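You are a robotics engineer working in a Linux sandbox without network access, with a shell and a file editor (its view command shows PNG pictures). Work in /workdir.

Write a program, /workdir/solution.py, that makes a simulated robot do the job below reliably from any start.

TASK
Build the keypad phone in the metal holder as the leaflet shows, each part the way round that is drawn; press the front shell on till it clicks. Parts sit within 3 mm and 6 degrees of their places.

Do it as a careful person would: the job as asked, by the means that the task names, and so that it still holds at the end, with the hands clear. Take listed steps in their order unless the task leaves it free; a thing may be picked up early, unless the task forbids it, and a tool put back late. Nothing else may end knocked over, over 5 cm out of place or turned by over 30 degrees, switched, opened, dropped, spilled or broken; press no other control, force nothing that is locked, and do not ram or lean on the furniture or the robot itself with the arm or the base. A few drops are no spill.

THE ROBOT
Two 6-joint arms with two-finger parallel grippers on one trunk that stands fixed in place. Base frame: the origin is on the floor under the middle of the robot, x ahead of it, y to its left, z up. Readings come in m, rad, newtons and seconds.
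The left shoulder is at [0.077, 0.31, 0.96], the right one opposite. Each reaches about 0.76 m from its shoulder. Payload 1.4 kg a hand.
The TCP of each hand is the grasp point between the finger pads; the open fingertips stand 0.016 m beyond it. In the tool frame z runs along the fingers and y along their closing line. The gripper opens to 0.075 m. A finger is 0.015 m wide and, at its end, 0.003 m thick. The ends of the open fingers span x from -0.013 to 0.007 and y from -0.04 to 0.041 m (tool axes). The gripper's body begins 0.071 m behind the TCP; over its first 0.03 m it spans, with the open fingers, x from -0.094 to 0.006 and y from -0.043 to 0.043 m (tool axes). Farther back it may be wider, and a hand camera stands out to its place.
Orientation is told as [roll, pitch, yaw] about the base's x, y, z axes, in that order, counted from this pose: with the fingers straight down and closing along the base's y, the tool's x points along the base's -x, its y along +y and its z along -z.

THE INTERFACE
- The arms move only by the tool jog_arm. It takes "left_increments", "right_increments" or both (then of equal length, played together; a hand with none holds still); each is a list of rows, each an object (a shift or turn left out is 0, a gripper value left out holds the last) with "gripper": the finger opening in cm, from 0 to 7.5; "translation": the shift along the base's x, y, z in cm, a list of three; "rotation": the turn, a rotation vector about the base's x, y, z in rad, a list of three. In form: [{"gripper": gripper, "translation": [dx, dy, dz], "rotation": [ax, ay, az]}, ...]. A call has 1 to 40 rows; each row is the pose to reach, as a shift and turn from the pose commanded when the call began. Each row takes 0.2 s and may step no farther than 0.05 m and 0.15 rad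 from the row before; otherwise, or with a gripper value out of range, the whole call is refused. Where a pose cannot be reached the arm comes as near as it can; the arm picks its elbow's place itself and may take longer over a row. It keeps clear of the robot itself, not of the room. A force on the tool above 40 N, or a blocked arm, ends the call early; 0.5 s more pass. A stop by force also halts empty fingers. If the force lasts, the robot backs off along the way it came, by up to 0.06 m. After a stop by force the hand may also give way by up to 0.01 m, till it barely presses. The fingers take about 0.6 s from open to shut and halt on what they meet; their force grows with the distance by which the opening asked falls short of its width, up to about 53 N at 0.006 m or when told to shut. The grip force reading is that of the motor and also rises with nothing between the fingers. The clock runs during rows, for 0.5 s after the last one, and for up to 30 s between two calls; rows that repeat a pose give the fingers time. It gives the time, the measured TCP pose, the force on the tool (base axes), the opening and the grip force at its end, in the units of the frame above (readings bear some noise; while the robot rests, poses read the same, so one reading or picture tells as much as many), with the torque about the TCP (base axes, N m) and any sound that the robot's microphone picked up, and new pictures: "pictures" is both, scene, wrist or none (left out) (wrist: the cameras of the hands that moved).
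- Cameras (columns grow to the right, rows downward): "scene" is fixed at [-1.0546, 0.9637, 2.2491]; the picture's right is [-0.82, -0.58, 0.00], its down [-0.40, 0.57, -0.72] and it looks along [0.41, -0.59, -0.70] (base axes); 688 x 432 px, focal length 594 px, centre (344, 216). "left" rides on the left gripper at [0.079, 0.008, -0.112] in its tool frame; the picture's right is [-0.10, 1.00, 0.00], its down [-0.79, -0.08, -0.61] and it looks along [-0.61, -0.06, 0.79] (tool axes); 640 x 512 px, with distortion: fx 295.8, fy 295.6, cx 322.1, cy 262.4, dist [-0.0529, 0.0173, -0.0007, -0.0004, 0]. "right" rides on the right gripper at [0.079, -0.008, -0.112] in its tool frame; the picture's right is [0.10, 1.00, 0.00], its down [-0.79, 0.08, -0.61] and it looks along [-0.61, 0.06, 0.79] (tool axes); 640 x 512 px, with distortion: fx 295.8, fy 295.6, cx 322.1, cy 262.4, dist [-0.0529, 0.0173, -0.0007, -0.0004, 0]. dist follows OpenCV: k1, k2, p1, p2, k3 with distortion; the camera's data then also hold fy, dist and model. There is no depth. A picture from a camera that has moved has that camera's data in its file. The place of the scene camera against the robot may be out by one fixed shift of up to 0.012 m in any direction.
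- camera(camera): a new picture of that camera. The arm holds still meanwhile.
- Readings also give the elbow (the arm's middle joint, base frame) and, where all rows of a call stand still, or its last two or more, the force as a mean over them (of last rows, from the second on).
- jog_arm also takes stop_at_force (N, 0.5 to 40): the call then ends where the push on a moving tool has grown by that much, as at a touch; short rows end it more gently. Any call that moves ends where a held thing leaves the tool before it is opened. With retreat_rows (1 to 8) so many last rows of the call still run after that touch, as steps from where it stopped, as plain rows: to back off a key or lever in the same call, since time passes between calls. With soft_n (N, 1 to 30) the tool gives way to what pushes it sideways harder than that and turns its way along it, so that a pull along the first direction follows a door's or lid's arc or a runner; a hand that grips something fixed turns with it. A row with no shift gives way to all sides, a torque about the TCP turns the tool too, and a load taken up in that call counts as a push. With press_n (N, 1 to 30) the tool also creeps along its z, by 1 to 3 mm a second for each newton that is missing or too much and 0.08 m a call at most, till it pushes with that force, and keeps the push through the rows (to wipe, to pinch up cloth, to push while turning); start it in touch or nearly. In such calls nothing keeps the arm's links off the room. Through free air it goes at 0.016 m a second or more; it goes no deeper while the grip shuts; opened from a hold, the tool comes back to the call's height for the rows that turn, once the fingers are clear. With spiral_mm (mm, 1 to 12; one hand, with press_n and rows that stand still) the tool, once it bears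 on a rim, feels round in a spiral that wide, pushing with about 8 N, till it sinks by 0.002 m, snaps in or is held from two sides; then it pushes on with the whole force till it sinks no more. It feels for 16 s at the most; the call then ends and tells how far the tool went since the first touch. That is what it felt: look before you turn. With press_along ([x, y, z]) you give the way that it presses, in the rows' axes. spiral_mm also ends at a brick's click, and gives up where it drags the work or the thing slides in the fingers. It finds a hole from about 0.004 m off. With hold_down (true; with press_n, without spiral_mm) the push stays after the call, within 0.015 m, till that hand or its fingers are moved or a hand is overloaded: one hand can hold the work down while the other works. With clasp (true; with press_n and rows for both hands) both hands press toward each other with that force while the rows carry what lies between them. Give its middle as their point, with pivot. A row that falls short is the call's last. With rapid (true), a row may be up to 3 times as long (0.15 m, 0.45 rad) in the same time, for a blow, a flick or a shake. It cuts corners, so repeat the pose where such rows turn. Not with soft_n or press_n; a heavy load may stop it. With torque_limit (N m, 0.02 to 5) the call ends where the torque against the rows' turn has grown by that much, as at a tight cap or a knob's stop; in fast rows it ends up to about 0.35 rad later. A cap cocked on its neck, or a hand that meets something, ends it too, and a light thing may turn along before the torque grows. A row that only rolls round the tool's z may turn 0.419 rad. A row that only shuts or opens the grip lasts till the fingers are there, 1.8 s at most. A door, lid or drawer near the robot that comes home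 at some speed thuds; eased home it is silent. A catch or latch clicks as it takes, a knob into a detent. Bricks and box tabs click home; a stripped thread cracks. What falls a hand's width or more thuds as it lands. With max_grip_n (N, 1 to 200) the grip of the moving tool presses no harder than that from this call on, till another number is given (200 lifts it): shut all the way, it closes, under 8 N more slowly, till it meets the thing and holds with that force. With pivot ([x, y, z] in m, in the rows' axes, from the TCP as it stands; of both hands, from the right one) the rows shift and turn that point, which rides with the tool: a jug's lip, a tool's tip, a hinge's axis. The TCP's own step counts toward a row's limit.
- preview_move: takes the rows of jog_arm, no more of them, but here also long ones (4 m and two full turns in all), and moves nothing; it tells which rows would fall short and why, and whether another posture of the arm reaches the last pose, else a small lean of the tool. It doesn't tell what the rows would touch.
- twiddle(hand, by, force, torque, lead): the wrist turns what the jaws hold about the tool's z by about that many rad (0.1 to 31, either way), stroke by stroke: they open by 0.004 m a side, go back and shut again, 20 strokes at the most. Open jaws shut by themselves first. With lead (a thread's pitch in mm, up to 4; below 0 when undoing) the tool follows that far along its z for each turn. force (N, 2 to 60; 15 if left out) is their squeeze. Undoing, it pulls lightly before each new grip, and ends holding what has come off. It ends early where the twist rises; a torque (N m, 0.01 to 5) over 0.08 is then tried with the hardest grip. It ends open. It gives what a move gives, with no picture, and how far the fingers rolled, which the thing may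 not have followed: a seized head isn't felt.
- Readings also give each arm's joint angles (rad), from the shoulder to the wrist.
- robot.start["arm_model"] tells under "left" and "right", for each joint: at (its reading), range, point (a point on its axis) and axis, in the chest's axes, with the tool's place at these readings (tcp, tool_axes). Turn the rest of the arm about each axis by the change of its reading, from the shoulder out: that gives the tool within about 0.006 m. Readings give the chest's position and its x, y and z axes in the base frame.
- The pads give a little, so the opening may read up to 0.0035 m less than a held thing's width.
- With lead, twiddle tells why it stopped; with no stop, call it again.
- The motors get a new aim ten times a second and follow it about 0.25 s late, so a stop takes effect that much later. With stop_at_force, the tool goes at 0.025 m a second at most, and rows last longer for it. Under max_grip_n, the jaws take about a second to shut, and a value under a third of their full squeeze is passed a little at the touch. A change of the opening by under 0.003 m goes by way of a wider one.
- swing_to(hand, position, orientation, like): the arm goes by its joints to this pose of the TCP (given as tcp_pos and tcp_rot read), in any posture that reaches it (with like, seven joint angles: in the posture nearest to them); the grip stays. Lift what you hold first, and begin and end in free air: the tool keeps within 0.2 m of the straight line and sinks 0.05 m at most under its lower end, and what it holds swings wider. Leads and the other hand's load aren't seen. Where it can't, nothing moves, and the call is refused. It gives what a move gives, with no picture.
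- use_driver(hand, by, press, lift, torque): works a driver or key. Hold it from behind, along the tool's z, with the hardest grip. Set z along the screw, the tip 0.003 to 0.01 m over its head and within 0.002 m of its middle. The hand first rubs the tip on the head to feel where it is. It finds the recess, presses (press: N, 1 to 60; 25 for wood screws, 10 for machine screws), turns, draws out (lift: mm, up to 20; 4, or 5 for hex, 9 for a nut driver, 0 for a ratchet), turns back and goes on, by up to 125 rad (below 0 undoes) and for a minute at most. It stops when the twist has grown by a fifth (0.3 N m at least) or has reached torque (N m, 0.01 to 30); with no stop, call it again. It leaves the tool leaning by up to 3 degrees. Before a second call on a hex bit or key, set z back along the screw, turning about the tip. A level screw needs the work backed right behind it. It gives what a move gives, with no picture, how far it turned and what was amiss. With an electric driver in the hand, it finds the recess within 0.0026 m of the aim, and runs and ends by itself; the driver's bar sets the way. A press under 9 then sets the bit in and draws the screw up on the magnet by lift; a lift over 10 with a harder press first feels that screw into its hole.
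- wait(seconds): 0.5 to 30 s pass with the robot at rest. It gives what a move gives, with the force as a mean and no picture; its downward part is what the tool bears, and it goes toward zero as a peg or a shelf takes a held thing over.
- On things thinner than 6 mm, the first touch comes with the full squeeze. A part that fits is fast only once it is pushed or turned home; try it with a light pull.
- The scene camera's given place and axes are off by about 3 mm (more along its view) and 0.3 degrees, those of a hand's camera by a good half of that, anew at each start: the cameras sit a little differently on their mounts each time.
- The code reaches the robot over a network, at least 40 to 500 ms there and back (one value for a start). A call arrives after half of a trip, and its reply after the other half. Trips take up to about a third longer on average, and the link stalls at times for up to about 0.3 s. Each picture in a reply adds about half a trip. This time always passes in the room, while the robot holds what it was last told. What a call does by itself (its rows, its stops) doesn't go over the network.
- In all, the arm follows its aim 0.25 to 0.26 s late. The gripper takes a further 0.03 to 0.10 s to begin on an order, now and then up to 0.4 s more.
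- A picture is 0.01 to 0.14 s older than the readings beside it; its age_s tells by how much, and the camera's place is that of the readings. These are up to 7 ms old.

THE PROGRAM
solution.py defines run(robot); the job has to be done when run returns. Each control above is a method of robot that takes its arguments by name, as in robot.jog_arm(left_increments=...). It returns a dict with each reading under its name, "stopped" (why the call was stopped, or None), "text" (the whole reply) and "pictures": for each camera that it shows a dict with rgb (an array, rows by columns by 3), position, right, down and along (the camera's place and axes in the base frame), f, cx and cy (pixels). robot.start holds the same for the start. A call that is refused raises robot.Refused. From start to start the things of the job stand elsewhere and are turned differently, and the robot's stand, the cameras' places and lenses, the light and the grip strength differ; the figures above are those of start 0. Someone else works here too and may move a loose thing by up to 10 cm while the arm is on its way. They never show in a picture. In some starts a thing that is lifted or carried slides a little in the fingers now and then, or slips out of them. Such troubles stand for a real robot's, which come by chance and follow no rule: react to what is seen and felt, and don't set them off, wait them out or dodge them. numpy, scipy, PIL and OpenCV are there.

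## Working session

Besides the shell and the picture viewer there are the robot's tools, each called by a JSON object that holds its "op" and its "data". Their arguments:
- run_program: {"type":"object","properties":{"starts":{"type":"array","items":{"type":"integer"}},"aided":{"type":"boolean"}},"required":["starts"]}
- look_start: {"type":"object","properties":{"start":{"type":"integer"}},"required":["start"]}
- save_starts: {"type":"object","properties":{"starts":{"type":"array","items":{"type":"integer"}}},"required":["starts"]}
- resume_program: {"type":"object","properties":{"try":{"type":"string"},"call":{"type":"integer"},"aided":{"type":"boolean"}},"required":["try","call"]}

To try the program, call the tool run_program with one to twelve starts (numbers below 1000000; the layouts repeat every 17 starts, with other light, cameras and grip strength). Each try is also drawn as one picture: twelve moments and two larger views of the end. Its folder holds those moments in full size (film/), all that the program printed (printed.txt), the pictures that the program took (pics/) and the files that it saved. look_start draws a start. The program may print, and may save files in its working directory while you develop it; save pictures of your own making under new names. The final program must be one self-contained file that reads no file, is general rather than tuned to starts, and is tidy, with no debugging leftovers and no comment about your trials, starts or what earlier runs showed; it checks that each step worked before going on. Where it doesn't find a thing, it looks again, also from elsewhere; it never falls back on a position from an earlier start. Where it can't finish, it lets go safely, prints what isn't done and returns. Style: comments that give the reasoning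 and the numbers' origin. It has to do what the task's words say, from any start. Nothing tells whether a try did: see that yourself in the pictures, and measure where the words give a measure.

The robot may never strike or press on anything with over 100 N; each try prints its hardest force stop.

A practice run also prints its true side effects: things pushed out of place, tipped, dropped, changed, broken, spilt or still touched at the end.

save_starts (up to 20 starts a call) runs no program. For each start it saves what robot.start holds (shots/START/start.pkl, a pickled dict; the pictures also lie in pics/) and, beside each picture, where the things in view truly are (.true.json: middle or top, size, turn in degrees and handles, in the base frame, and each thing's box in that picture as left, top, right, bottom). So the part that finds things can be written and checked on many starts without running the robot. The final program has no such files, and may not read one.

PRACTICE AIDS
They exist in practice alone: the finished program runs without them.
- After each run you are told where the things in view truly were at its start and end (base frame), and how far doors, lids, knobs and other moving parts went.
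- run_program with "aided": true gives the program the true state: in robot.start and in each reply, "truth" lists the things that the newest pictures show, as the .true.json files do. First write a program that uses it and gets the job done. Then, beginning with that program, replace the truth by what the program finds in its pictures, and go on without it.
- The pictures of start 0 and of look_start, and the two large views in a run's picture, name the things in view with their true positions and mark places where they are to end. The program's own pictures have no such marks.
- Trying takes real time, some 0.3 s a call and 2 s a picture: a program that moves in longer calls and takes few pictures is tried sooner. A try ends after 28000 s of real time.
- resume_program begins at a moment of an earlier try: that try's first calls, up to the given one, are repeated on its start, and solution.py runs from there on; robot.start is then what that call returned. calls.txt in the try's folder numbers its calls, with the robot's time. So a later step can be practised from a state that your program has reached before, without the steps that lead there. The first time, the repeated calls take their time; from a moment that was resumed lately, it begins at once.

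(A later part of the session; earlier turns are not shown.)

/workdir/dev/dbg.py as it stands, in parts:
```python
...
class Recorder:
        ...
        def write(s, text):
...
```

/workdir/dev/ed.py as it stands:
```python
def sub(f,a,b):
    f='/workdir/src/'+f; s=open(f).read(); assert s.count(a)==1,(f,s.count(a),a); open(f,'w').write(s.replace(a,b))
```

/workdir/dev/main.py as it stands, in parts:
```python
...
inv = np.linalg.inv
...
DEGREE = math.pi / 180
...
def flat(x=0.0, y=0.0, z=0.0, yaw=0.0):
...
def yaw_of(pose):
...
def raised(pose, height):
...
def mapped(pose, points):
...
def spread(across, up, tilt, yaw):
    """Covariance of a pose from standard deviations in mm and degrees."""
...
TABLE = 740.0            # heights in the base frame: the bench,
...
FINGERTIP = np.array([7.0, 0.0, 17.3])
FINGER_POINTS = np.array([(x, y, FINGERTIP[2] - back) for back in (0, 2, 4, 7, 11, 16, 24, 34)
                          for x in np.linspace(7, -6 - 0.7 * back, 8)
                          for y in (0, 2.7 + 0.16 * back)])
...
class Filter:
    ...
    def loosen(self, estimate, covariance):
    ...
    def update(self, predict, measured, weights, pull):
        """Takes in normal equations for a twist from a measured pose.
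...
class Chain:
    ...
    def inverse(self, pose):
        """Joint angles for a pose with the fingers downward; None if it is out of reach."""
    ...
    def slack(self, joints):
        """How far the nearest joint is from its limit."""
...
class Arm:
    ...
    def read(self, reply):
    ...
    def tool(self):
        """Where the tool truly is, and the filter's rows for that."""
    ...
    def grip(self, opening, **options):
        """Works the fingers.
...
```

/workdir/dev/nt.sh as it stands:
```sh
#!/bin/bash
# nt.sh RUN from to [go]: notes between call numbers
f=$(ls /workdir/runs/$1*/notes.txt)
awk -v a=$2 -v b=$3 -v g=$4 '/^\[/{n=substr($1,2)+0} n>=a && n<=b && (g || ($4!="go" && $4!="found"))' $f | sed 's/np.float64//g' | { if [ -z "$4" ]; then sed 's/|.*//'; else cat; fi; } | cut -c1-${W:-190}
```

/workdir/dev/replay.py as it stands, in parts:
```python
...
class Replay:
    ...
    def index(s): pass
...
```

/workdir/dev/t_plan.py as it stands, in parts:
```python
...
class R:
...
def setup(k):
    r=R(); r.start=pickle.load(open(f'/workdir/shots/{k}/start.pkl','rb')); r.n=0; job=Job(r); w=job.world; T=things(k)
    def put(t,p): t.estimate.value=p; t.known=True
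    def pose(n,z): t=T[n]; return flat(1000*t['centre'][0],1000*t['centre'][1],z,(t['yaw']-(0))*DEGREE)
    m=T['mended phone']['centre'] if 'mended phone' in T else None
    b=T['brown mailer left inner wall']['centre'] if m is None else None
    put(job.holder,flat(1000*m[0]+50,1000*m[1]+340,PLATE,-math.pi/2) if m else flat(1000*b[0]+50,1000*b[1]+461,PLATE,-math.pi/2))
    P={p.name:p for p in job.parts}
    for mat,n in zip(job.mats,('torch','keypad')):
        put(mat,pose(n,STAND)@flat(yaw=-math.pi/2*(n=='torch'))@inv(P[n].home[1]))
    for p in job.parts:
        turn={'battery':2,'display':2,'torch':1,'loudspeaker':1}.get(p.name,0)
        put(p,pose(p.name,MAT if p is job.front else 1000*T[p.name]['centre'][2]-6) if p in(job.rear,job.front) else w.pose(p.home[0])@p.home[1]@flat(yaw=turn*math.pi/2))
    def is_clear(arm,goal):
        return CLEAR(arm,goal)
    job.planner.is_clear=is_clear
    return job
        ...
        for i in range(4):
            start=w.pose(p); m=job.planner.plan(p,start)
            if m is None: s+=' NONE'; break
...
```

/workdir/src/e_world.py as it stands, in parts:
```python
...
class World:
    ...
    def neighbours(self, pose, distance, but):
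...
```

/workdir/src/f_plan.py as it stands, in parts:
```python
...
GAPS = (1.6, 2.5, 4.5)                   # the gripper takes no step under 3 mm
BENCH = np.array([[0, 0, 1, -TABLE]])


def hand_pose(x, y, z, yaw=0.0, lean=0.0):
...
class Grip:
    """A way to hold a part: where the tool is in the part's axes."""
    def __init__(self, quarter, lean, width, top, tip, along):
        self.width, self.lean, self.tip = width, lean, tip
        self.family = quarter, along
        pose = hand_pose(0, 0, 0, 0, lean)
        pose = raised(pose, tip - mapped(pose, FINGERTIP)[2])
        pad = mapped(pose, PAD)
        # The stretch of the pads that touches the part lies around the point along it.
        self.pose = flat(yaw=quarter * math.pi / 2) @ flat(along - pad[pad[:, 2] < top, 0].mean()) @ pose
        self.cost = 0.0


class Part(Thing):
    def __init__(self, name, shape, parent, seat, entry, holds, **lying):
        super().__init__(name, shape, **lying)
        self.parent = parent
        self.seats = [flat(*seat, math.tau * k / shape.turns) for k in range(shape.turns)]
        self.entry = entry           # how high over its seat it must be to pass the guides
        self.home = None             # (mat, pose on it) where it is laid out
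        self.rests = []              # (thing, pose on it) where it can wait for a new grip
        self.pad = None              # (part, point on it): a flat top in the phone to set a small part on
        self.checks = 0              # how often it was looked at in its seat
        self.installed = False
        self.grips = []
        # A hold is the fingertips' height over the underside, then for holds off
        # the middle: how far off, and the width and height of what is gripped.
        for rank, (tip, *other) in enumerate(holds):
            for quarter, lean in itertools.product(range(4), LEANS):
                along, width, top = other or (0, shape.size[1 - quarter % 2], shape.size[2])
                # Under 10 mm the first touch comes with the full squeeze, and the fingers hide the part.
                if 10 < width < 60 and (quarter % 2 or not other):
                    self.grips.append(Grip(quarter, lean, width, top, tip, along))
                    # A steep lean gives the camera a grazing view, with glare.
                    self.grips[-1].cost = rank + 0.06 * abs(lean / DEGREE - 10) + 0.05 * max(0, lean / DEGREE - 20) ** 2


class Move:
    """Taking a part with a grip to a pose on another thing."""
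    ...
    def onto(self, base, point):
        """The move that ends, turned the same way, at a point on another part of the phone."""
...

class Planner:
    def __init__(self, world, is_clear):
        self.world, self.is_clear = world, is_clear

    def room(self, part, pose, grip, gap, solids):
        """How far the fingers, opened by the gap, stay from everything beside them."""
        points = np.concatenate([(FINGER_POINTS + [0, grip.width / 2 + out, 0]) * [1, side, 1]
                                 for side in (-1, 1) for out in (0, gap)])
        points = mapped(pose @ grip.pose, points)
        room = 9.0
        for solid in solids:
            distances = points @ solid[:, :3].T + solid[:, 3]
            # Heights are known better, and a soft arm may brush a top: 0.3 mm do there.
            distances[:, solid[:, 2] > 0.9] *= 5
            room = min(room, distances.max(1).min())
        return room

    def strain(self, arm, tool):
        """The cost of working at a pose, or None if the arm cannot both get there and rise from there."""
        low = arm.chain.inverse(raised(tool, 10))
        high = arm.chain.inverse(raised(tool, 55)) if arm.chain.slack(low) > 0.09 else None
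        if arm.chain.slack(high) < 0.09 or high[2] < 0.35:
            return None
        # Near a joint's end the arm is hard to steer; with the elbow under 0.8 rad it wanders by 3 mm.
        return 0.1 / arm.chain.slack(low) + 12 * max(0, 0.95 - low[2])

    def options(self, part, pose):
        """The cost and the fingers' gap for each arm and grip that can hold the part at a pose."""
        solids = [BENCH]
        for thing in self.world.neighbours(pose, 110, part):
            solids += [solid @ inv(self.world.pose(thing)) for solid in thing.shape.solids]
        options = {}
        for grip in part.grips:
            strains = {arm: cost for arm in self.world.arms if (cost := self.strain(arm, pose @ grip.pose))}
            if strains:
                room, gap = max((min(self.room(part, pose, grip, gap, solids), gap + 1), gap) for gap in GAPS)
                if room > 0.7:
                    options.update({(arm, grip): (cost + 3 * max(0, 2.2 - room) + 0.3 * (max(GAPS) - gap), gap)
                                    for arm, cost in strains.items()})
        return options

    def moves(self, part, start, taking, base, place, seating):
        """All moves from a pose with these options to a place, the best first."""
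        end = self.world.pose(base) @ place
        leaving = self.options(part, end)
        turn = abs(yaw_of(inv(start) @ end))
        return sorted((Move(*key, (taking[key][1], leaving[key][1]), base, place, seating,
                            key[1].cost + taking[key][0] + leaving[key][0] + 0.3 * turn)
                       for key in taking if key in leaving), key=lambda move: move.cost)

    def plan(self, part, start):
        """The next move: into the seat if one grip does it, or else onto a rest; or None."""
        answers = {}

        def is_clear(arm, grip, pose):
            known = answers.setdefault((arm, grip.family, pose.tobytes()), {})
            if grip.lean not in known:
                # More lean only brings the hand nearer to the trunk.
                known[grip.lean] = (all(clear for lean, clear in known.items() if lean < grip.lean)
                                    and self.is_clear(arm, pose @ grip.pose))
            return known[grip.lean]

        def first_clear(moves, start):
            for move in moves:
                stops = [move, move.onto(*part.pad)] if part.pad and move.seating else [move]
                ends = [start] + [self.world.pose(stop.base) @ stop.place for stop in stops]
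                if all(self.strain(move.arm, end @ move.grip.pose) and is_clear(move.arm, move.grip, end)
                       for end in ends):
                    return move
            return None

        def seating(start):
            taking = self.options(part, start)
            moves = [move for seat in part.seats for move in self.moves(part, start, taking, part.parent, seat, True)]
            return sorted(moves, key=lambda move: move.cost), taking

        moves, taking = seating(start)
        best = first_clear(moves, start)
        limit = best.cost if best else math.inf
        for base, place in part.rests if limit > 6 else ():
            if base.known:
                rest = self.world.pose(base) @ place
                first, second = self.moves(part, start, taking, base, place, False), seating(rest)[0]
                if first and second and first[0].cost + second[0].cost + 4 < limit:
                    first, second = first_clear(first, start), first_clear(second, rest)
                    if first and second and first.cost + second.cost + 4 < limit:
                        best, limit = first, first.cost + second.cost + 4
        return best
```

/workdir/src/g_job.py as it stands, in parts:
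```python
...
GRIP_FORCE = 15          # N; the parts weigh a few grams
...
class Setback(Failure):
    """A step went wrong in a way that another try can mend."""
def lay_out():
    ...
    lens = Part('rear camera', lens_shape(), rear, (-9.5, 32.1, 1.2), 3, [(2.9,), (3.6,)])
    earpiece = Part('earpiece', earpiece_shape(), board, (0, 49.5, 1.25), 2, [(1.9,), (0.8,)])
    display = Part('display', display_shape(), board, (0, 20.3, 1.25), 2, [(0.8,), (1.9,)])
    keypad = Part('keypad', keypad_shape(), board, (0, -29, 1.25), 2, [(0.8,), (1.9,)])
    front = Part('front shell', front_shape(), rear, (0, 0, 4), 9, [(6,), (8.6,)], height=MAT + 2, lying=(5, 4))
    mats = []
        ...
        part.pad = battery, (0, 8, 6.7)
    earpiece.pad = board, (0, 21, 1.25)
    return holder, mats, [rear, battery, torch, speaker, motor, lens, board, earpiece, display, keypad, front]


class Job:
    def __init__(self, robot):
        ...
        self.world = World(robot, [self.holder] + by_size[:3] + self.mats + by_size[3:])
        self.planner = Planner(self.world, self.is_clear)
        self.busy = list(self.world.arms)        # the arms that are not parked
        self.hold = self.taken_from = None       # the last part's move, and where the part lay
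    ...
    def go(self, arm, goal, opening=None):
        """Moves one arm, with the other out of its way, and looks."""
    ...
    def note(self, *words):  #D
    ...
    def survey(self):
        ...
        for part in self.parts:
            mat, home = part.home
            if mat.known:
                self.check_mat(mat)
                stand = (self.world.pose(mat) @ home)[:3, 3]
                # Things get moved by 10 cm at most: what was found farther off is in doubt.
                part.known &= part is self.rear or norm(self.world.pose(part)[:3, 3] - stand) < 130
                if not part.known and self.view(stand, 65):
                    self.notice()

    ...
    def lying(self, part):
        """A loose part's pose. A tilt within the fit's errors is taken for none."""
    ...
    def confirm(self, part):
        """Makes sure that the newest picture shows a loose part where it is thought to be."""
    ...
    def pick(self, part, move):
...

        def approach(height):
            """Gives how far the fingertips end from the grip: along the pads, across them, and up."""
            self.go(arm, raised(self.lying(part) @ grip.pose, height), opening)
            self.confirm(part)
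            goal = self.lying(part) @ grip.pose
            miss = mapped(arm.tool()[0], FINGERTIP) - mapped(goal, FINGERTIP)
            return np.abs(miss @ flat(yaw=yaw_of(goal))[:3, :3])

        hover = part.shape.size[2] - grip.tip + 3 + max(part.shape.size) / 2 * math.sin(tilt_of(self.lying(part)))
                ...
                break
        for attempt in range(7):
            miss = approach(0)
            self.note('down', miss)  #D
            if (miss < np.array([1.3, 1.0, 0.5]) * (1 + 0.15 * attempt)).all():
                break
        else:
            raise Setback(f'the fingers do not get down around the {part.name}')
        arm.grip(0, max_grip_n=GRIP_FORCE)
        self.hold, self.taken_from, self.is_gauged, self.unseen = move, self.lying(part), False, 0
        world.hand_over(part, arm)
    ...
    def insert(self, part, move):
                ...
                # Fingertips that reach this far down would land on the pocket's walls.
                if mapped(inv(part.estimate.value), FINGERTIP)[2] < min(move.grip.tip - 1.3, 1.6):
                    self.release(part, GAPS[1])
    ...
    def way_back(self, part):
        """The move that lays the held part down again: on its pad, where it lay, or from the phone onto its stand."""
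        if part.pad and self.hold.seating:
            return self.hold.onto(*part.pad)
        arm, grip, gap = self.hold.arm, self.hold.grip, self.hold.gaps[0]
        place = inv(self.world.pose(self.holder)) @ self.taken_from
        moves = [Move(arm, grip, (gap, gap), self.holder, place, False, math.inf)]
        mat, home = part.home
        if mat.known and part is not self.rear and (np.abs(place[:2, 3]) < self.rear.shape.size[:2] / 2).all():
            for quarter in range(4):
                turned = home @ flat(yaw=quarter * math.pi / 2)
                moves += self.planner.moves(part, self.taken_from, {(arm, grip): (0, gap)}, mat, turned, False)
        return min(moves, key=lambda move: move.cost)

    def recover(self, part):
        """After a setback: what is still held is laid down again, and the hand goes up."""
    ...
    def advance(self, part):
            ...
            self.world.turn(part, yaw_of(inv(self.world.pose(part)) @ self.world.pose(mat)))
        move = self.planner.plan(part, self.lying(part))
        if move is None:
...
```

```bash
cd /workdir/dev; grep -n "^CP ear\|^CP dis\|PLAN ear" ../runs/026_start69/notes.txt ../runs/025_start58/notes.txt ../runs/026_start68/notes.txt | cut -c1-190; grep -h "tips\|stand" ../runs/026_*/notes.txt | sed 's/|.*//' | awk '{printf "%s %s %s %s %s %s;  ", $1,$4,$5,$6,$7,$8} END {print ""}'
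```

```text
../runs/026_start69/notes.txt:276:CP earpiece call 277
../runs/026_start69/notes.txt:277:[286 656s l] PLAN earpiece right lean 10 tip 1.9 width 14.0 gaps (4.5, 4.5) to right mat 180 yaw -5 cost 0.3 | holder:0.98/1 front :0.94/0 rear s:0.98/1 mai
../runs/026_start69/notes.txt:295:[304 701s r] PLAN earpiece left lean 20 tip 1.9 width 14.0 gaps (4.5, 2.5) to main board 180 yaw -4 cost 3.2 | holder:0.90/1 front :1.00/0 rear s:1.00/1 mai
../runs/026_start69/notes.txt:388:[358 868s l] PLAN earpiece left lean 20 tip 1.9 width 14.0 gaps (4.5, 2.5) to main board 180 yaw -1 cost 3.9 | holder:0.98/1 front :0.88/1 rear s:0.97/1 mai
../runs/026_start69/notes.txt:414:CP display call 378
../runs/025_start58/notes.txt:293:CP earpiece call 227
../runs/025_start58/notes.txt:294:[230 682s l] PLAN earpiece left lean 15 tip 1.9 width 14.0 gaps (4.5, 2.5) to main board 180 yaw -12 cost 2.7 | holder:1.00/2 front :0.79/1 rear s:0.90/1 ma
../runs/025_start58/notes.txt:368:[275 827s l] PLAN earpiece left lean 10 tip 1.9 width 14.0 gaps (4.5, 4.5) to main board 180 yaw 0 cost 1.6 | holder:0.90/1 front :0.91/1 rear s:0.95/1 main
../runs/025_start58/notes.txt:393:CP display call 294
../runs/026_start68/notes.txt:243:CP earpiece call 204
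../runs/026_start68/notes.txt:244:[207 618s r] PLAN earpiece right lean 25 tip 1.9 width 14.0 gaps (4.5, 2.5) to main board 180 yaw -7 cost 4.7 | holder:0.99/1 front :0.92/5 rear s:0.93/1 ma
../runs/026_start68/notes.txt:264:[225 664s r] PLAN earpiece right lean 25 tip 1.9 width 14.0 gaps (4.5, 2.5) to main board 180 yaw 0 cost 5.6 | holder:0.96/1 front :0.91/5 rear s:0.78/1 mai
../runs/026_start68/notes.txt:295:CP display call 246
[94 stand [-0.11 0.13 -0.29] ;  [104 tips 2.54 2.9  ;  [116 stand [-0.24 -0.07 -0.19] ;  [125 tips 3.37 2.9  ;  [139 stand [-0.05 0.35 -0.78] ;  [149 tips 2.32 2.9  ;  [165 stand [-0.15 -0. 0.08] ;  [177 tips 3.01 2.9  ;  [208 stand [ 0.25 -0.15 -0.27];  [218 tips 0.36 1.9  ;  [236 tips 1.89 1.9  ;  [162 stand [ 0.06 0.34 -0.19];  [171 tips 3.8 2.9  ;  [183 stand [-0.03 -0.02 -0.17] ;  [194 tips 3.13 2.9  ;  [207 stand [-0.06 0.3 -0.47] ;  [222 tips 2.9 2.9  ;  [234 stand [ 0.17 0.14 -0.03];  [247 tips 2.36 2.9  ;  [287 stand [ 0.38 0.21 -0.27];  [316 tips 0.63 1.9  ;  [368 tips 1.53 1.9  ;  
```

```bash
cd /workdir/dev; W=130 bash nt.sh 026_start69 304 334;  W=130 bash nt.sh 026_start69 358 378; W=130 bash nt.sh 025_start58 230 252; rm -f /tmp/a.png; D=0.7 python t_view.py earpiece 026_start69:310,313,316,320,322,366,368,372 | sed 's/np.float64//g'
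```

```text
[304 701s r] PLAN earpiece left lean 20 tip 1.9 width 14.0 gaps (4.5, 2.5) to main board 180 yaw -4 cost 3.2 
[307 717s l] hover [0.23 0.13 8.5 ] 
[308 720s l] down [0.99 0.43 2.56] 
[309 724s l] down [0.18 0.03 0.83] 
[310 727s l] down [0.21 0.02 0.25] 
[312 730s l] shut 13.3 14.0 14.7 
[313 732s l] lifted 13.3 [-0.07 -0.01  1.45  0.    0.05 -0.  ] [ 0.08 -0.43  0.28 -0.   -0.    0.  ] 
[314 737s l] at [ 0.01 -0.9  15.84] 0.91 [0.17 0.51 0.48] [-0.3, 0.3, 0.5] 
[315 740s l] at [0.56 1.92 2.15] 2.01 [0.15 0.51 0.47] [-0.5, 0.8, 0.8] 
[316 742s l] TOUCH [-0.02  0.01  0.   -0.03] [0.6, -0.7, 2.9] 
[316 742s l] at [0.03 0.98 0.01] 0.99 [0.13 0.22 0.14] [0.6, -0.7, 2.9] 
[316 742s l] tips 0.63 1.9 
[317 747s l] at [ 0.4  -0.22  7.15] 0.47 [0.13 0.25 0.23] [-0.2, -0.4, 0.8] 
[318 750s l] at [ 0.11 -0.11  2.86] 0.16 [0.12 0.25 0.22] [1.0, 0.4, 0.7] 
[319 752s l] sunk 
[319 752s l] at [-0.25 -0.49  1.37] 0.56 [0.13 0.25 0.22] [2.3, -1.0, 1.8] 
[320 756s l] rubbed 
[320 756s l] at [-0.3  -0.45  1.37] 0.55 [0.13 0.24 0.22] [-2.9, 2.9, 2.7] 
[321 760s l] at [-1.01  0.7   2.25] 1.23 [0.12 0.24 0.22] [1.2, -0.7, 0.1] 
[322 764s l] at [-0.01 -1.15  5.01] 1.15 [0.12 0.24 0.22] [0.4, 0.3, -0.3] 
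[323 767s l] at [0.36 0.49 2.94] 0.61 [0.11 0.24 0.22] [-5.9, 3.4, 0.4] 
[324 770s l] sunk 
[324 770s l] at [-0.15 -0.34  1.4 ] 0.38 [0.12 0.24 0.22] [1.0, 0.3, 1.7] 
[325 774s l] rubbed 
[325 774s l] at [-0.22 -0.39  1.33] 0.45 [0.12 0.24 0.22] [1.0, -1.2, 3.5] 
[326 777s l] at [-0.26 -0.66  4.77] 0.71 [0.12 0.24 0.22] [1.4, 0.5, 0.0] 
[327 780s l] sunk 
[327 780s l] at [-0.33 -0.45  1.36] 0.56 [0.12 0.24 0.22] [3.5, -0.2, 3.6] 
[328 784s l] rubbed 
[328 784s l] at [-0.37 -0.41  1.3 ] 0.56 [0.12 0.24 0.22] [1.4, -0.2, 3.3] 
[329 787s l] at [-0.49 -0.44  5.21] 0.67 [0.12 0.24 0.22] [0.7, -0.1, 0.5] 
[330 790s l] sunk 
[330 790s l] at [-0.32 -0.04  1.3 ] 0.33 [0.12 0.24 0.22] [2.5, 0.3, 3.8] 
[331 794s l] rubbed 
[331 794s l] at [-0.51 -0.4   1.3 ] 0.66 [0.12 0.24 0.22] [1.4, -1.4, 3.9] 
[332 798s l] at [0.64 0.23 3.53] 0.68 [0.11 0.24 0.22] [-1.7, 0.4, 1.1] 
[333 800s l] sunk 
[333 800s l] at [0.7  0.59 1.33] 0.93 [0.12 0.24 0.22] [0.3, -0.5, 2.4] 
[334 804s l] rubbed 
[334 804s l] at [-0.12 -0.41  1.3 ] 0.44 [0.12 0.24 0.22] [-0.4, 0.4, 3.2] 
[358 868s l] PLAN earpiece left lean 20 tip 1.9 width 14.0 gaps (4.5, 2.5) to main board 180 yaw -1 cost 3.9 
[361 880s l] hover [0.77 0.45 7.08] 
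[362 884s l] down [1.07 0.43 0.32] 
[364 886s l] shut 13.0 14.0 14.5 
[365 888s l] lifted 13.0 [ 0.71 -0.01 -0.06  0.01 -0.01 -0.  ] [ 0.11 -0.25  0.24  0.   -0.    0.  ] 
[366 891s l] at [ 0.31 -0.66 16.19] 0.75 [0.16 0.57 0.47] [0.3, -0.3, 1.1] 
[367 894s l] at [ 0.55 -0.03  3.46] 0.56 [0.14 0.57 0.47] [0.8, -0.1, 0.7] 
[368 896s l] TOUCH [-0.1  -0.12 -0.09 -0.08] [-0.1, 1.1, 2.6] 
[368 896s l] at [ 0.13 -0.65  0.  ] 0.68 [0.13 0.25 0.14] [-0.1, 1.1, 2.6] 
[368 896s l] tips 1.53 1.9 
[369 901s l] at [0.23 0.05 9.23] 0.24 [0.12 0.28 0.22] [-0.7, 1.2, 1.0] 
[370 904s l] at [ 0.77 -0.09  3.71] 0.78 [0.12 0.27 0.22] [-0.6, 0.2, 0.6] 
[371 907s l] at [ 0.3  -0.14  3.38] 0.34 [0.11 0.26 0.21] [-1.0, 0.7, 1.0] 
[372 910s l] sunk 
[372 910s l] at [-0.06  0.28  0.42] 0.3 [0.12 0.26 0.21] [1.4, 0.2, 2.2] 
[378 918s l] SEAT earpiece [0.08 0.1  0.5 ] 0.22 [0.78 0.58 0.23 0.43] 
CP display call 378
[230 682s l] PLAN earpiece left lean 15 tip 1.9 width 14.0 gaps (4.5, 2.5) to main board 180 yaw -12 cost 2.7 
[233 696s l] hover [0.07 1.02 9.32] 
[234 700s l] down [0.11 0.31 0.72] 
[235 703s l] down [0.44 1.22 1.43] 
[236 707s l] down [0.93 0.67 0.66] 
[237 710s l] down [0.23 0.42 0.94] 
[238 714s l] down [1.27 0.18 1.1 ] 
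[239 718s l] down [0.88 0.35 0.16] 
[241 721s l] shut 13.4 14.0 10.5 
[242 722s l] lifted 14.1 [ 1.8  -0.02  1.06  0.   -0.   -0.  ] [ 0.08  0.25 -0.09  0.01 -0.    0.  ] 
[243 728s l] at [ 0.11  1.56 13.76] 1.57 [0.18 0.44 0.42] [-1.3, 1.2, 0.0] 
[244 732s l] at [-0.91 -0.97  5.53] 1.35 [0.15 0.43 0.41] [-0.3, 0.2, 1.1] 
[245 734s l] TOUCH [-0.02 -0.04  0.01  0.04] [1.6, -0.7, 4.1] 
[245 734s l] at [-1.23 -1.61  0.03] 2.04 [0.14 0.22 0.14] [1.6, -0.7, 4.1] 
[246 739s l] at [-0.11 -1.12  9.8 ] 1.15 [0.14 0.25 0.22] [0.2, 0.3, 0.0] 
[247 742s l] at [0.66 0.58 2.64] 0.89 [0.13 0.24 0.21] [-0.3, 0.4, 0.9] 
[248 746s l] at [ 0.15 -0.66  3.29] 0.71 [0.12 0.24 0.21] [0.6, -0.1, 1.7] 
[249 750s l] at [-0.09  0.31  4.16] 0.34 [0.12 0.24 0.21] [0.8, -0.3, 0.0] 
[250 752s l] sunk 
[250 752s l] at [-0.23  0.11  1.56] 0.26 [0.12 0.24 0.21] [-0.6, -0.6, 3.3] 
[251 756s l] rubbed 
[251 756s l] at [-0.26  0.13  1.46] 0.31 [0.13 0.24 0.21] [-1.1, 0.4, 4.5] 
[252 760s l] at [-0.38  1.25  1.67] 1.32 [0.12 0.24 0.21] [-1.9, 1.0, 1.3] 
026_start69 310 logged 1.0 now (1.0, {'outline': 1.0, 'mark': 1.0}, 58, array([-0.01,  0.06,  0.05,  0.  , -0.  , -0.  ])) tilt 46 dist 154
026_start69 313 logged 1.0 now (1.0, {'outline': 1.0, 'mark': 1.0}, 44, array([0.05, 0.02, 0.09, 0.  , 0.  , 0.  ])) tilt 47 dist 153
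026_start69 316 logged 0.7 now (0.7, {'outline': 0.5, 'mark': 1.0}, 44, array([0.03, 0.04, 0.02, 0.  , 0.  , 0.  ])) tilt 47 dist 153
026_start69 320 logged 0.54 now (0.57, {'outline': 0.38, 'mark': 0.83}, 44, array([ 0.01, -0.01,  0.03,  0.  , -0.  , -0.  ])) tilt 47 dist 153
026_start69 322 logged 0.84 now (0.84, {'outline': 0.81, 'mark': 0.89}, 44, array([0.01, 0.01, 0.02, 0.  , 0.  , 0.  ])) tilt 48 dist 153
026_start69 366 logged 0.5 now (0.5, {'outline': 0.15, 'mark': 1.0}, 44, array([-0.01, -0.04,  0.06,  0.  , -0.  , -0.  ])) tilt 50 dist 154
026_start69 368 logged 0.75 now (0.75, {'outline': 0.58, 'mark': 1.0}, 44, array([-0.02, -0.08,  0.02,  0.  , -0.  ,  0.  ])) tilt 50 dist 154
026_start69 372 logged 0.48 now (0.5, {'outline': 0.19, 'mark': 0.94}, 44, array([-0.03, -0.13, -0.01, -0.  , -0.  , -0.  ])) tilt 50 dist 154
```

```bash
cd /workdir/dev; python jt.py 026_start69 308 313 | cut -c1-140;  python calls.py 026_start69 308 313 | cut -c1-150; W=60 bash nt.sh 026_start69 308 313 go; python calls.py 025_start58 239 242 | cut -c1-150; W=60 bash nt.sh 025_start58 239 239 go;  python calls.py 026_start68 210 215 | cut -c1-150; W=100 bash nt.sh 026_start68 210 215 go
```

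```text
308 l 11 read [0.77  0.941 1.267 0.669 1.75  0.64 ] cmd-read mrad [ 1.  9.  2. -3. -8.  3.] mm [-2.4 -0.5 -4.8] [-0.6, -0.3, 0.7]
309 l 13 read [0.768 0.948 1.262 0.673 1.739 0.639] cmd-read mrad [ 4.  6.  6. -7.  1.  1.] mm [-1.9 -0.4 -3.9] [0.3, 0.6, 1.0]
310 l 13 read [0.77  0.954 1.252 0.68  1.744 0.637] cmd-read mrad [  2.  -0.  16. -17.  -3.  -1.] mm [-2.  -0.1 -3.6] [-0.4, 1.3, 0.1]
311 l 1 read [0.768 0.953 1.259 0.675 1.744 0.637] cmd-read mrad [ 2. -3.  4. -4. -1. -2.] mm [-0.8 -0.8  0.2] [-0.4, 0.6, 0.1]
312 l 2 read [0.769 0.951 1.263 0.67  1.745 0.635] cmd-read mrad [ 2. -1. -0.  0. -2. -0.] mm [-0.7 -0.9  0.4] [-1.1, 0.4, 0.6]
313 l 5 read [0.768 0.911 1.247 0.726 1.745 0.635] cmd-read mrad [ -0. -10.  -6.   7.   1.  -2.] mm [ 1.6 -1.2  6.1] [-0.8, 1.0, -1.4]
308 jog_arm left 11 [ 0.091 -0.02  -0.694] [ 0.008  0.054 -0.002] 2.3 -> [0.4184, -0.0418, 0.7748] [-0.019, -0.318, -0.103] [0.77, 0.941, 0.0, 1.269, 
309 jog_arm left 13 [-0.04  -0.015 -0.102] [ 0.     0.003 -0.003] 2.3 -> [0.4175, -0.0421, 0.7729] [-0.024, -0.307, -0.103] [0.768, 0.946, 0.0, 1.264,
310 jog_arm left 13 [ 0.005 -0.003 -0.03 ] [ 0.001 -0.001 -0.004] 2.3 -> [0.4176, -0.0424, 0.7723] [-0.017, -0.307, -0.108] [0.77, 0.953, 0.0, 1.255, 
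311 jog_arm left 1 [0.12  0.032 0.262] [ 0.001 -0.003  0.001] None -> [0.4176, -0.0414, 0.7711] [-0.017, -0.307, -0.106] [0.768, 0.951, 0.0, 1.262, 0.
312 jog_arm left 2 [0. 0. 0.] [-0.  0.  0.] 0.0 -> [0.4175, -0.0413, 0.7709] [-0.017, -0.309, -0.108] [0.768, 0.951, 0.0, 1.262, 0.67, 1.744, 0.634] N
313 jog_arm left 5 [0.17  0.057 2.739] [-0.004 -0.008  0.001] None -> [0.4169, -0.0404, 0.7926] [-0.017, -0.309, -0.108] [0.768, 0.911, 0.0, 1.246, 0.
[308 720s l] go [0.89 0.38 2.54] | holder:0.88/0 rear s:0.99
[308 720s l] down [0.99 0.43 2.56] | holder:0.88/0 rear s:0.
[309 724s l] go [-0.14  0.13  0.83] | holder:0.94/1 front :0
[309 724s l] down [0.18 0.03 0.83] | holder:0.94/1 front :0.
[310 727s l] go [ 0.29 -0.1   0.24] | holder:0.93/1 front :0
[310 727s l] down [0.21 0.02 0.25] | holder:0.93/1 front :0.
[312 730s l] shut 13.3 14.0 14.7 | holder:0.93/1 front :0.66
[313 732s l] lifted 13.3 [-0.07 -0.01  1.45  0.    0.05 -0. 
239 jog_arm left 13 [-0.038  0.014 -0.039] [ 0.001  0.002 -0.001] 2.3 -> [0.4375, -0.0887, 0.7776] [-0.12, -0.307, -0.152] [0.778, 1.101, 0.0, 0.953, 
240 jog_arm left 2 [0.13  0.086 0.274] [-0.    -0.003  0.   ] None -> [0.436, -0.0896, 0.7772] [-0.118, -0.305, -0.155] [0.782, 1.101, 0.0, 0.953, 0.7
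241 jog_arm left 2 [0. 0. 0.] [-0. -0.  0.] 0.0 -> [0.4367, -0.0892, 0.7758] [-0.121, -0.307, -0.154] [0.78, 1.103, 0.0, 0.958, 0.761, 1.649, 0.597] N
242 jog_arm left 5 [ 0.124 -0.036  2.8  ] [-0.005 -0.007 -0.002] None -> [0.4366, -0.0879, 0.7961] [-0.119, -0.307, -0.154] [0.78, 1.073, 0.0, 0.934, 
[239 718s l] go [-0.8   0.47  0.16] | front :0.85/7 right :0
[239 718s l] down [0.88 0.35 0.16] | front :0.85/7 right :0.
210 jog_arm right 11 [-0.13   0.095 -0.821] [0.    0.003 0.004] 2.3 -> [0.5329, -0.2165, 0.7831] [-0.023, -0.496, -0.061] [0.204, 0.738, 0.0, 1.658, 0
211 jog_arm right 12 [-0.019  0.014 -0.573] [ 0.001 -0.002  0.005] 2.3 -> [0.5317, -0.216, 0.7769] [-0.023, -0.495, -0.052] [0.204, 0.749, 0.0, 1.67, 
212 jog_arm right 14 [ 0.019 -0.001  0.035] [ 0.001 -0.002  0.001] 2.3 -> [0.5329, -0.2158, 0.7771] [-0.019, -0.506, -0.054] [0.206, 0.745, 0.0, 1.677
213 jog_arm right 1 [ 0.101 -0.086  0.219] [-0.002 -0.006 -0.   ] None -> [0.5324, -0.2169, 0.7774] [-0.019, -0.502, -0.056] [0.202, 0.744, 0.0, 1.677
214 jog_arm right 2 [0. 0. 0.] [-0. -0. -0.] 0.0 -> [0.5328, -0.2166, 0.777] [-0.019, -0.508, -0.054] [0.204, 0.744, 0.0, 1.681, 0.227, 1.714, 0.227] 
215 jog_arm right 5 [ 0.192 -0.125  2.802] [-0.001 -0.012 -0.   ] None -> [0.5322, -0.2176, 0.7984] [-0.019, -0.508, -0.056] [0.202, 0.696, 0.0, 1.667
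[210 633s r] go [ 0.44 -0.19 -0.35] | holder:0.80/0 front :0.95/1 right :1.00/0 keypad:0.82/1 displa
[210 633s r] hover [0.35 0.25 5.54] | holder:0.80/0 front :0.95/1 right :1.00/0 keypad:0.82/1 displa
[211 636s r] go [-0.61  0.06 -0.83] | holder:0.76/0 front :0.94/1 right :1.00/0 keypad:0.77/1 displa
[211 636s r] down [0.69 0.01 0.82] | holder:0.76/0 front :0.94/1 right :1.00/0 keypad:0.77/1 displa:
[212 640s r] go [ 0.53 -0.02 -0.33] | holder:0.83/0 front :0.93/2 right :1.00/0 keypad:0.81/1 displa
[212 640s r] down [0.66 0.04 0.32] | holder:0.83/0 front :0.93/2 right :1.00/0 keypad:0.81/1 displa:
[214 643s r] shut 13.3 14.0 9.6 | holder:0.83/0 front :0.93/2 right :1.00/0 keypad:0.81/1 displa:0.9
[215 645s r] lifted 13.3 [ 0.5   0.02  0.97  0.    0.01 -0.  ] [ 0.06 -0.88  0.68 -0.01 -0.   -0.  ]
```

```bash
cd /workdir/dev; cat > e1.py <<'EOF'
from ed import sub
sub('g_job.py','''board, (0, 49.5, 1.25), 2, [(1.9,), (0.8,)])''','''board, (0, 49.5, 1.25), 2.7, [(2.3,), (1.6,)])''')
sub('g_job.py','''board, (0, 20.3, 1.25), 2, [(0.8,), (1.9,)])''','''board, (0, 20.3, 1.25), 2, [(1.1,), (1.9,)])''')
sub('g_job.py','''board, (0, -29, 1.25), 2, [(0.8,), (1.9,)])''','''board, (0, -29, 1.25), 2, [(1.1,), (1.9,)])''')
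sub('g_job.py','''< min(move.grip.tip - 1.3, 1.6):''','''< part.entry - 1.7:''')
sub('g_job.py','''    earpiece.pad = board, (0, 21, 1.25)
''','''    earpiece.pad = board, (0, 21, 1.25)
    for part in (torch, speaker, motor, lens, earpiece):
        part.rests += [(part.pad[0], flat(*part.pad[1], k * math.pi / 4)) for k in range(8)]
''')
sub('g_job.py','''        def approach(height):
            """Gives how far the fingertips end from the grip: along the pads, across them, and up."""
            self.go(arm, raised(self.lying(part) @ grip.pose, height), opening)
            self.confirm(part)
            goal = self.lying(part) @ grip.pose
            miss = mapped(arm.tool()[0], FINGERTIP) - mapped(goal, FINGERTIP)
            return np.abs(miss @ flat(yaw=yaw_of(goal))[:3, :3])
''','''        def off_grip():
            """How far the fingertips are from the grip: along the pads, across them, and up."""
            goal = self.lying(part) @ grip.pose
            miss = mapped(arm.tool()[0], FINGERTIP) - mapped(goal, FINGERTIP)
            return np.abs(miss @ flat(yaw=yaw_of(goal))[:3, :3])

        def approach(height):
            self.go(arm, raised(self.lying(part) @ grip.pose, height), opening)
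            self.confirm(part)
            return off_grip()
''')
sub('g_job.py','''        for attempt in range(7):
            miss = approach(0)
            self.note('down', miss)  #D
            if (miss < np.array([1.3, 1.0, 0.5]) * (1 + 0.15 * attempt)).all():
                break
        else:
            raise Setback(f'the fingers do not get down around the {part.name}')
        arm.grip(0, max_grip_n=GRIP_FORCE)
''','''        for attempt in range(9):
            miss = approach(0)
            self.note('down', miss)  #D
            if (miss < np.array([1.3, 1.0, 0.5]) * (1 + 0.15 * attempt)).all():
                arm.grip(0, max_grip_n=GRIP_FORCE)
                self.note('crept', off_grip())  #D
                if off_grip()[2] < 1.1 + 0.06 * attempt + (part.shape.size[0] > 40):    # the arm may have crept meanwhile
                    break
                arm.grip(opening)
                world.kalman.loosen(part.estimate, spread(1, 0.2, 1, 3))
        else:
            raise Setback(f'the fingers do not get down around the {part.name}')
''')
sub('g_job.py','''        if part.pad and self.hold.seating:
            return self.hold.onto(*part.pad)''','''        if part.pad:
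            return self.hold.onto(*part.pad) if self.hold.seating else self.hold''')
sub('f_plan.py','''                # Under 10 mm the first touch comes with the full squeeze, and the fingers hide the part.
                if 10 < width < 60 and (quarter % 2 or not other):
                    self.grips.append(Grip(quarter, lean, width, top, tip, along))
                    # A steep lean gives the camera a grazing view, with glare.
                    self.grips[-1].cost = rank + 0.06 * abs(lean / DEGREE - 10) + 0.05 * max(0, lean / DEGREE - 20) ** 2
''','''                if width < 60 and (quarter % 2 or not other):
                    self.grips.append(Grip(quarter, lean, width, top, tip, along))
                    self.grips[-1].cost += rank
''')
sub('f_plan.py','''        self.cost = 0.0
''','''        self.is_narrow = width < 10      # then the fingers hide too much of the part to seat it
        # A steep lean gives the camera a grazing view, with glare.
        self.cost = 0.06 * abs(lean / DEGREE - 10) + 0.05 * max(0, lean / DEGREE - 20) ** 2 + 4 * self.is_narrow
''')
sub('f_plan.py','''                       for key in taking if key in leaving), key''','''                       for key in taking if key in leaving and not (seating and key[1].is_narrow)), key''')
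sub('f_plan.py','''        self.world, self.is_clear = world, is_clear
''','''        self.world, self.is_clear = world, is_clear
        self.known_options = {}
''')
sub('f_plan.py','''        solids = [BENCH]
''','''        if pose.tobytes() in self.known_options:
            return self.known_options[pose.tobytes()]
        solids = [BENCH]
''')
sub('f_plan.py','''        options = {}
        for grip''','''        options = self.known_options[pose.tobytes()] = {}
        for grip''')
sub('f_plan.py','''        answers = {}
''','''        answers, self.known_options = {}, {}
''')
sub('g_job.py','''            for quarter in range(4):
                turned = home''','''            self.planner.known_options = {}
            for quarter in range(4):
                turned = home''')
EOF
python e1.py; cd ..; bash dev/mk.sh; cd dev; time python t_plan.py 0 8 9 1
```

```text
0 [505. -20.] rea r25/0.90 l25/0.95 |bat l20/0.92 |tor l30/0.77(11) |lou l25/0.89 |mot l20/0.94 r25/1.04 |rea l25/0.77(6) |mai r20/1.07 |ear r25/0.79 |dis r10/1.66 r20/0.87 |key r25/1.01 |fro r30/0.74(9)
8 [455. -70.] rea r10/1.26 r10/1.33 |bat l10/1.99 l20/1.02 |tor l20/0.96 r20/1.31 |lou l25/0.92 |mot l20/0.96 r10/1.14 |rea l25/0.85 |mai r10/1.33 |ear r15/1.12 |dis r10/2.10 r10/1.18 |key r10/1.16 |fro r15/1.10
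9 [505. -20.] rea r20/1.07 |bat l15/0.76 |tor l25/0.87(8) r25/0.83 |lou l25/0.88 |mot l30/0.86(8) |rea l25/0.77(6) |mai r20/1.07 |ear r25/0.79 |dis r10/2.06 r20/0.87 |key r15/1.10 |fro r20/1.07
1 [505.  80.] rea l20/0.96 l10/0.99 |bat l10/1.19 |tor l20/0.79 |lou l15/1.06 |mot l20/0.87 |rea l20/1.14 |mai l10/0.98 |ear r10/1.43 l20/0.91 |dis r10/1.85 l20/0.86 |key r25/0.74 |fro r25/0.82 l10/0.97
real	1m48.742s
user	1m44.646s
sys	0m0.121s
```

```bash
cd /workdir/dev; python - <<'EOF'
import re
f='/workdir/src/f_plan.py'; s=open(f).read()
i=s.index('class Planner:')
s=s[:i]+'''class Planner:
    """Finds moves for one part among the things as they lie now."""

    def __init__(self, world, part):
        self.world, self.part = world, part
        self.memo = {}

    def room(self, pose, grip, gap, solids):
        """How far the fingers, opened by the gap, stay from everything beside them."""
        points = np.concatenate([(FINGER_POINTS + [0, grip.width / 2 + out, 0]) * [1, side, 1]
                                 for side in (-1, 1) for out in (0, gap)])
        points = mapped(pose @ grip.pose, points)
        room = 9.0
        for solid in solids:
            distances = points @ solid[:, :3].T + solid[:, 3]
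            # Heights are known better, and a soft arm may brush a top: 0.3 mm do there.
            distances[:, solid[:, 2] > 0.9] *= 5
            room = min(room, distances.max(1).min())
        return room

    def strain(self, arm, tool):
        """The cost of working at a pose, or None if the arm cannot both get there and rise from there."""
        low = arm.chain.inverse(raised(tool, 10))
        high = arm.chain.inverse(raised(tool, 55)) if arm.chain.slack(low) > 0.09 else None
        if arm.chain.slack(high) < 0.09 or high[2] < 0.35:
            return None
        # Near a joint's end the arm is hard to steer; with the elbow under 0.8 rad it wanders by 3 mm.
        return 0.1 / arm.chain.slack(low) + 12 * max(0, 0.95 - low[2])

    def options(self, pose):
        """The cost and the fingers' gap for each arm and grip that can hold the part at a pose."""
        if pose.tobytes() in self.memo:
            return self.memo[pose.tobytes()]
        solids = [BENCH]
        for thing in self.world.neighbours(pose, 110, self.part):
            solids += [solid @ inv(self.world.pose(thing)) for solid in thing.shape.solids]
        options = self.memo[pose.tobytes()] = {}
        for grip in self.part.grips:
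            strains = {arm: cost for arm in self.world.arms if (cost := self.strain(arm, pose @ grip.pose))}
            if strains:
                room, gap = max((min(self.room(pose, grip, gap, solids), gap + 1), gap) for gap in GAPS)
                if room > 0.7:
                    options.update({(arm, grip): (cost + 3 * max(0, 2.2 - room) + 0.3 * (max(GAPS) - gap), gap)
                                    for arm, cost in strains.items()})
        return options

    def moves(self, start, base, places, seating):
        """All moves from a pose to one of these places on a base, the best first."""
        moves = []
        for place in places:
            end = self.world.pose(base) @ place
            taking, leaving = self.options(start), self.options(end)
            turn = abs(yaw_of(inv(start) @ end))
            for arm, grip in filter(leaving.__contains__, taking):
                costs, gaps = zip(taking[arm, grip], leaving[arm, grip])
                if not (seating and grip.is_narrow):
                    moves.append(Move(arm, grip, gaps, base, place, seating, grip.cost + sum(costs) + 0.3 * turn))
        return sorted(moves, key=lambda move: move.cost)

    def plan(self, start, ask):
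        """The next move: into the seat if one grip does it well, or else onto a rest; or None.

        ask(arm, pose) tells whether the hand keeps clear of the robot's body there.
        """
        part, answers = self.part, {}

        def is_clear(arm, grip, pose):
            known = answers.setdefault((arm, grip.family, pose.tobytes()), {})
            if grip.lean not in known:
                # More lean only brings the hand nearer to the trunk.
                known[grip.lean] = (all(clear for lean, clear in known.items() if lean < grip.lean)
                                    and ask(arm, pose @ grip.pose))
            return known[grip.lean]

        def first_clear(moves, start):
            for move in moves:
                stops = [move, move.onto(*part.pad)] if part.pad and move.seating else [move]
                ends = [start] + [self.world.pose(stop.base) @ stop.place for stop in stops]
                if all(self.strain(move.arm, end @ move.grip.pose) and is_clear(move.arm, move.grip, end)
                       for end in ends):
                    return move
            return None

        best = first_clear(self.moves(start, part.parent, part.seats, True), start)
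        limit = best.cost if best else math.inf
        detours = []
        for base, place in part.rests if limit > REGRIP + 2 else ():
            if base.known:
                rest = self.world.pose(base) @ place
                first = self.moves(start, base, [place], False)
                second = first and self.moves(rest, part.parent, part.seats, True)
                if second:
                    detours.append((first[0].cost + second[0].cost + REGRIP, first, second, rest))
        for least, first, second, rest in sorted(detours, key=lambda detour: detour[0]):
            if least < limit:
                first, second = first_clear(first, start), first_clear(second, rest)
                if first and second and first.cost + second.cost + REGRIP < limit:
                    best, limit = first, first.cost + second.cost + REGRIP
        return best
'''
s=s.replace("BENCH = np.array([[0, 0, 1, -TABLE]])\n","BENCH = np.array([[0, 0, 1, -TABLE]])\nREGRIP = 4               # cost of laying a part down on the way; a plain move costs about 1\n")
open(f,'w').write(s)
from ed import sub
sub('g_job.py','''        self.planner = Planner(self.world, self.is_clear)
''','')
sub('g_job.py','''self.planner.plan(part, self.lying(part))''','''Planner(self.world, part).plan(self.lying(part), self.is_clear)''')
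sub('g_job.py','''        moves = [Move(arm, grip, (gap, gap), self.holder, place, False, math.inf)]
        mat, home = part.home
        if mat.known and part is not self.rear and (np.abs(place[:2, 3]) < self.rear.shape.size[:2] / 2).all():
            self.planner.known_options = {}
            for quarter in range(4):
                turned = home @ flat(yaw=quarter * math.pi / 2)
                moves += self.planner.moves(part, self.taken_from, {(arm, grip): (0, gap)}, mat, turned, False)
        return min(moves, key=lambda move: move.cost)
''','''        mat, home = part.home
        if mat.known and part is not self.rear and (np.abs(place[:2, 3]) < self.rear.shape.size[:2] / 2).all():
            places = [home @ flat(yaw=quarter * math.pi / 2) for quarter in range(4)]
            for move in Planner(self.world, part).moves(self.taken_from, mat, places, False):
                if move.arm is arm and move.grip is grip:
                    return move
        return Move(arm, grip, (gap, gap), self.holder, place, False, 0)
''')
EOF
sed -i 's/    job.planner.is_clear=is_clear//; s/job.planner.plan(p,start)/Planner(w,p).plan(start,CLEAR)/' t_plan.py; cd ..; bash dev/mk.sh; cd dev; time python t_plan.py 9
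```

```text
9 [505. -20.] rea r20/1.07 |bat l15/0.76 |tor l25/0.87(8) r25/0.83 |lou l25/0.88 |mot l30/0.86(8) |rea l25/0.77(6) |mai r20/1.07 |ear r25/0.79 |dis r10/2.06 r20/0.87 |key r15/1.10 |fro r20/1.07
real	0m22.306s
user	0m21.364s
sys	0m0.129s
```

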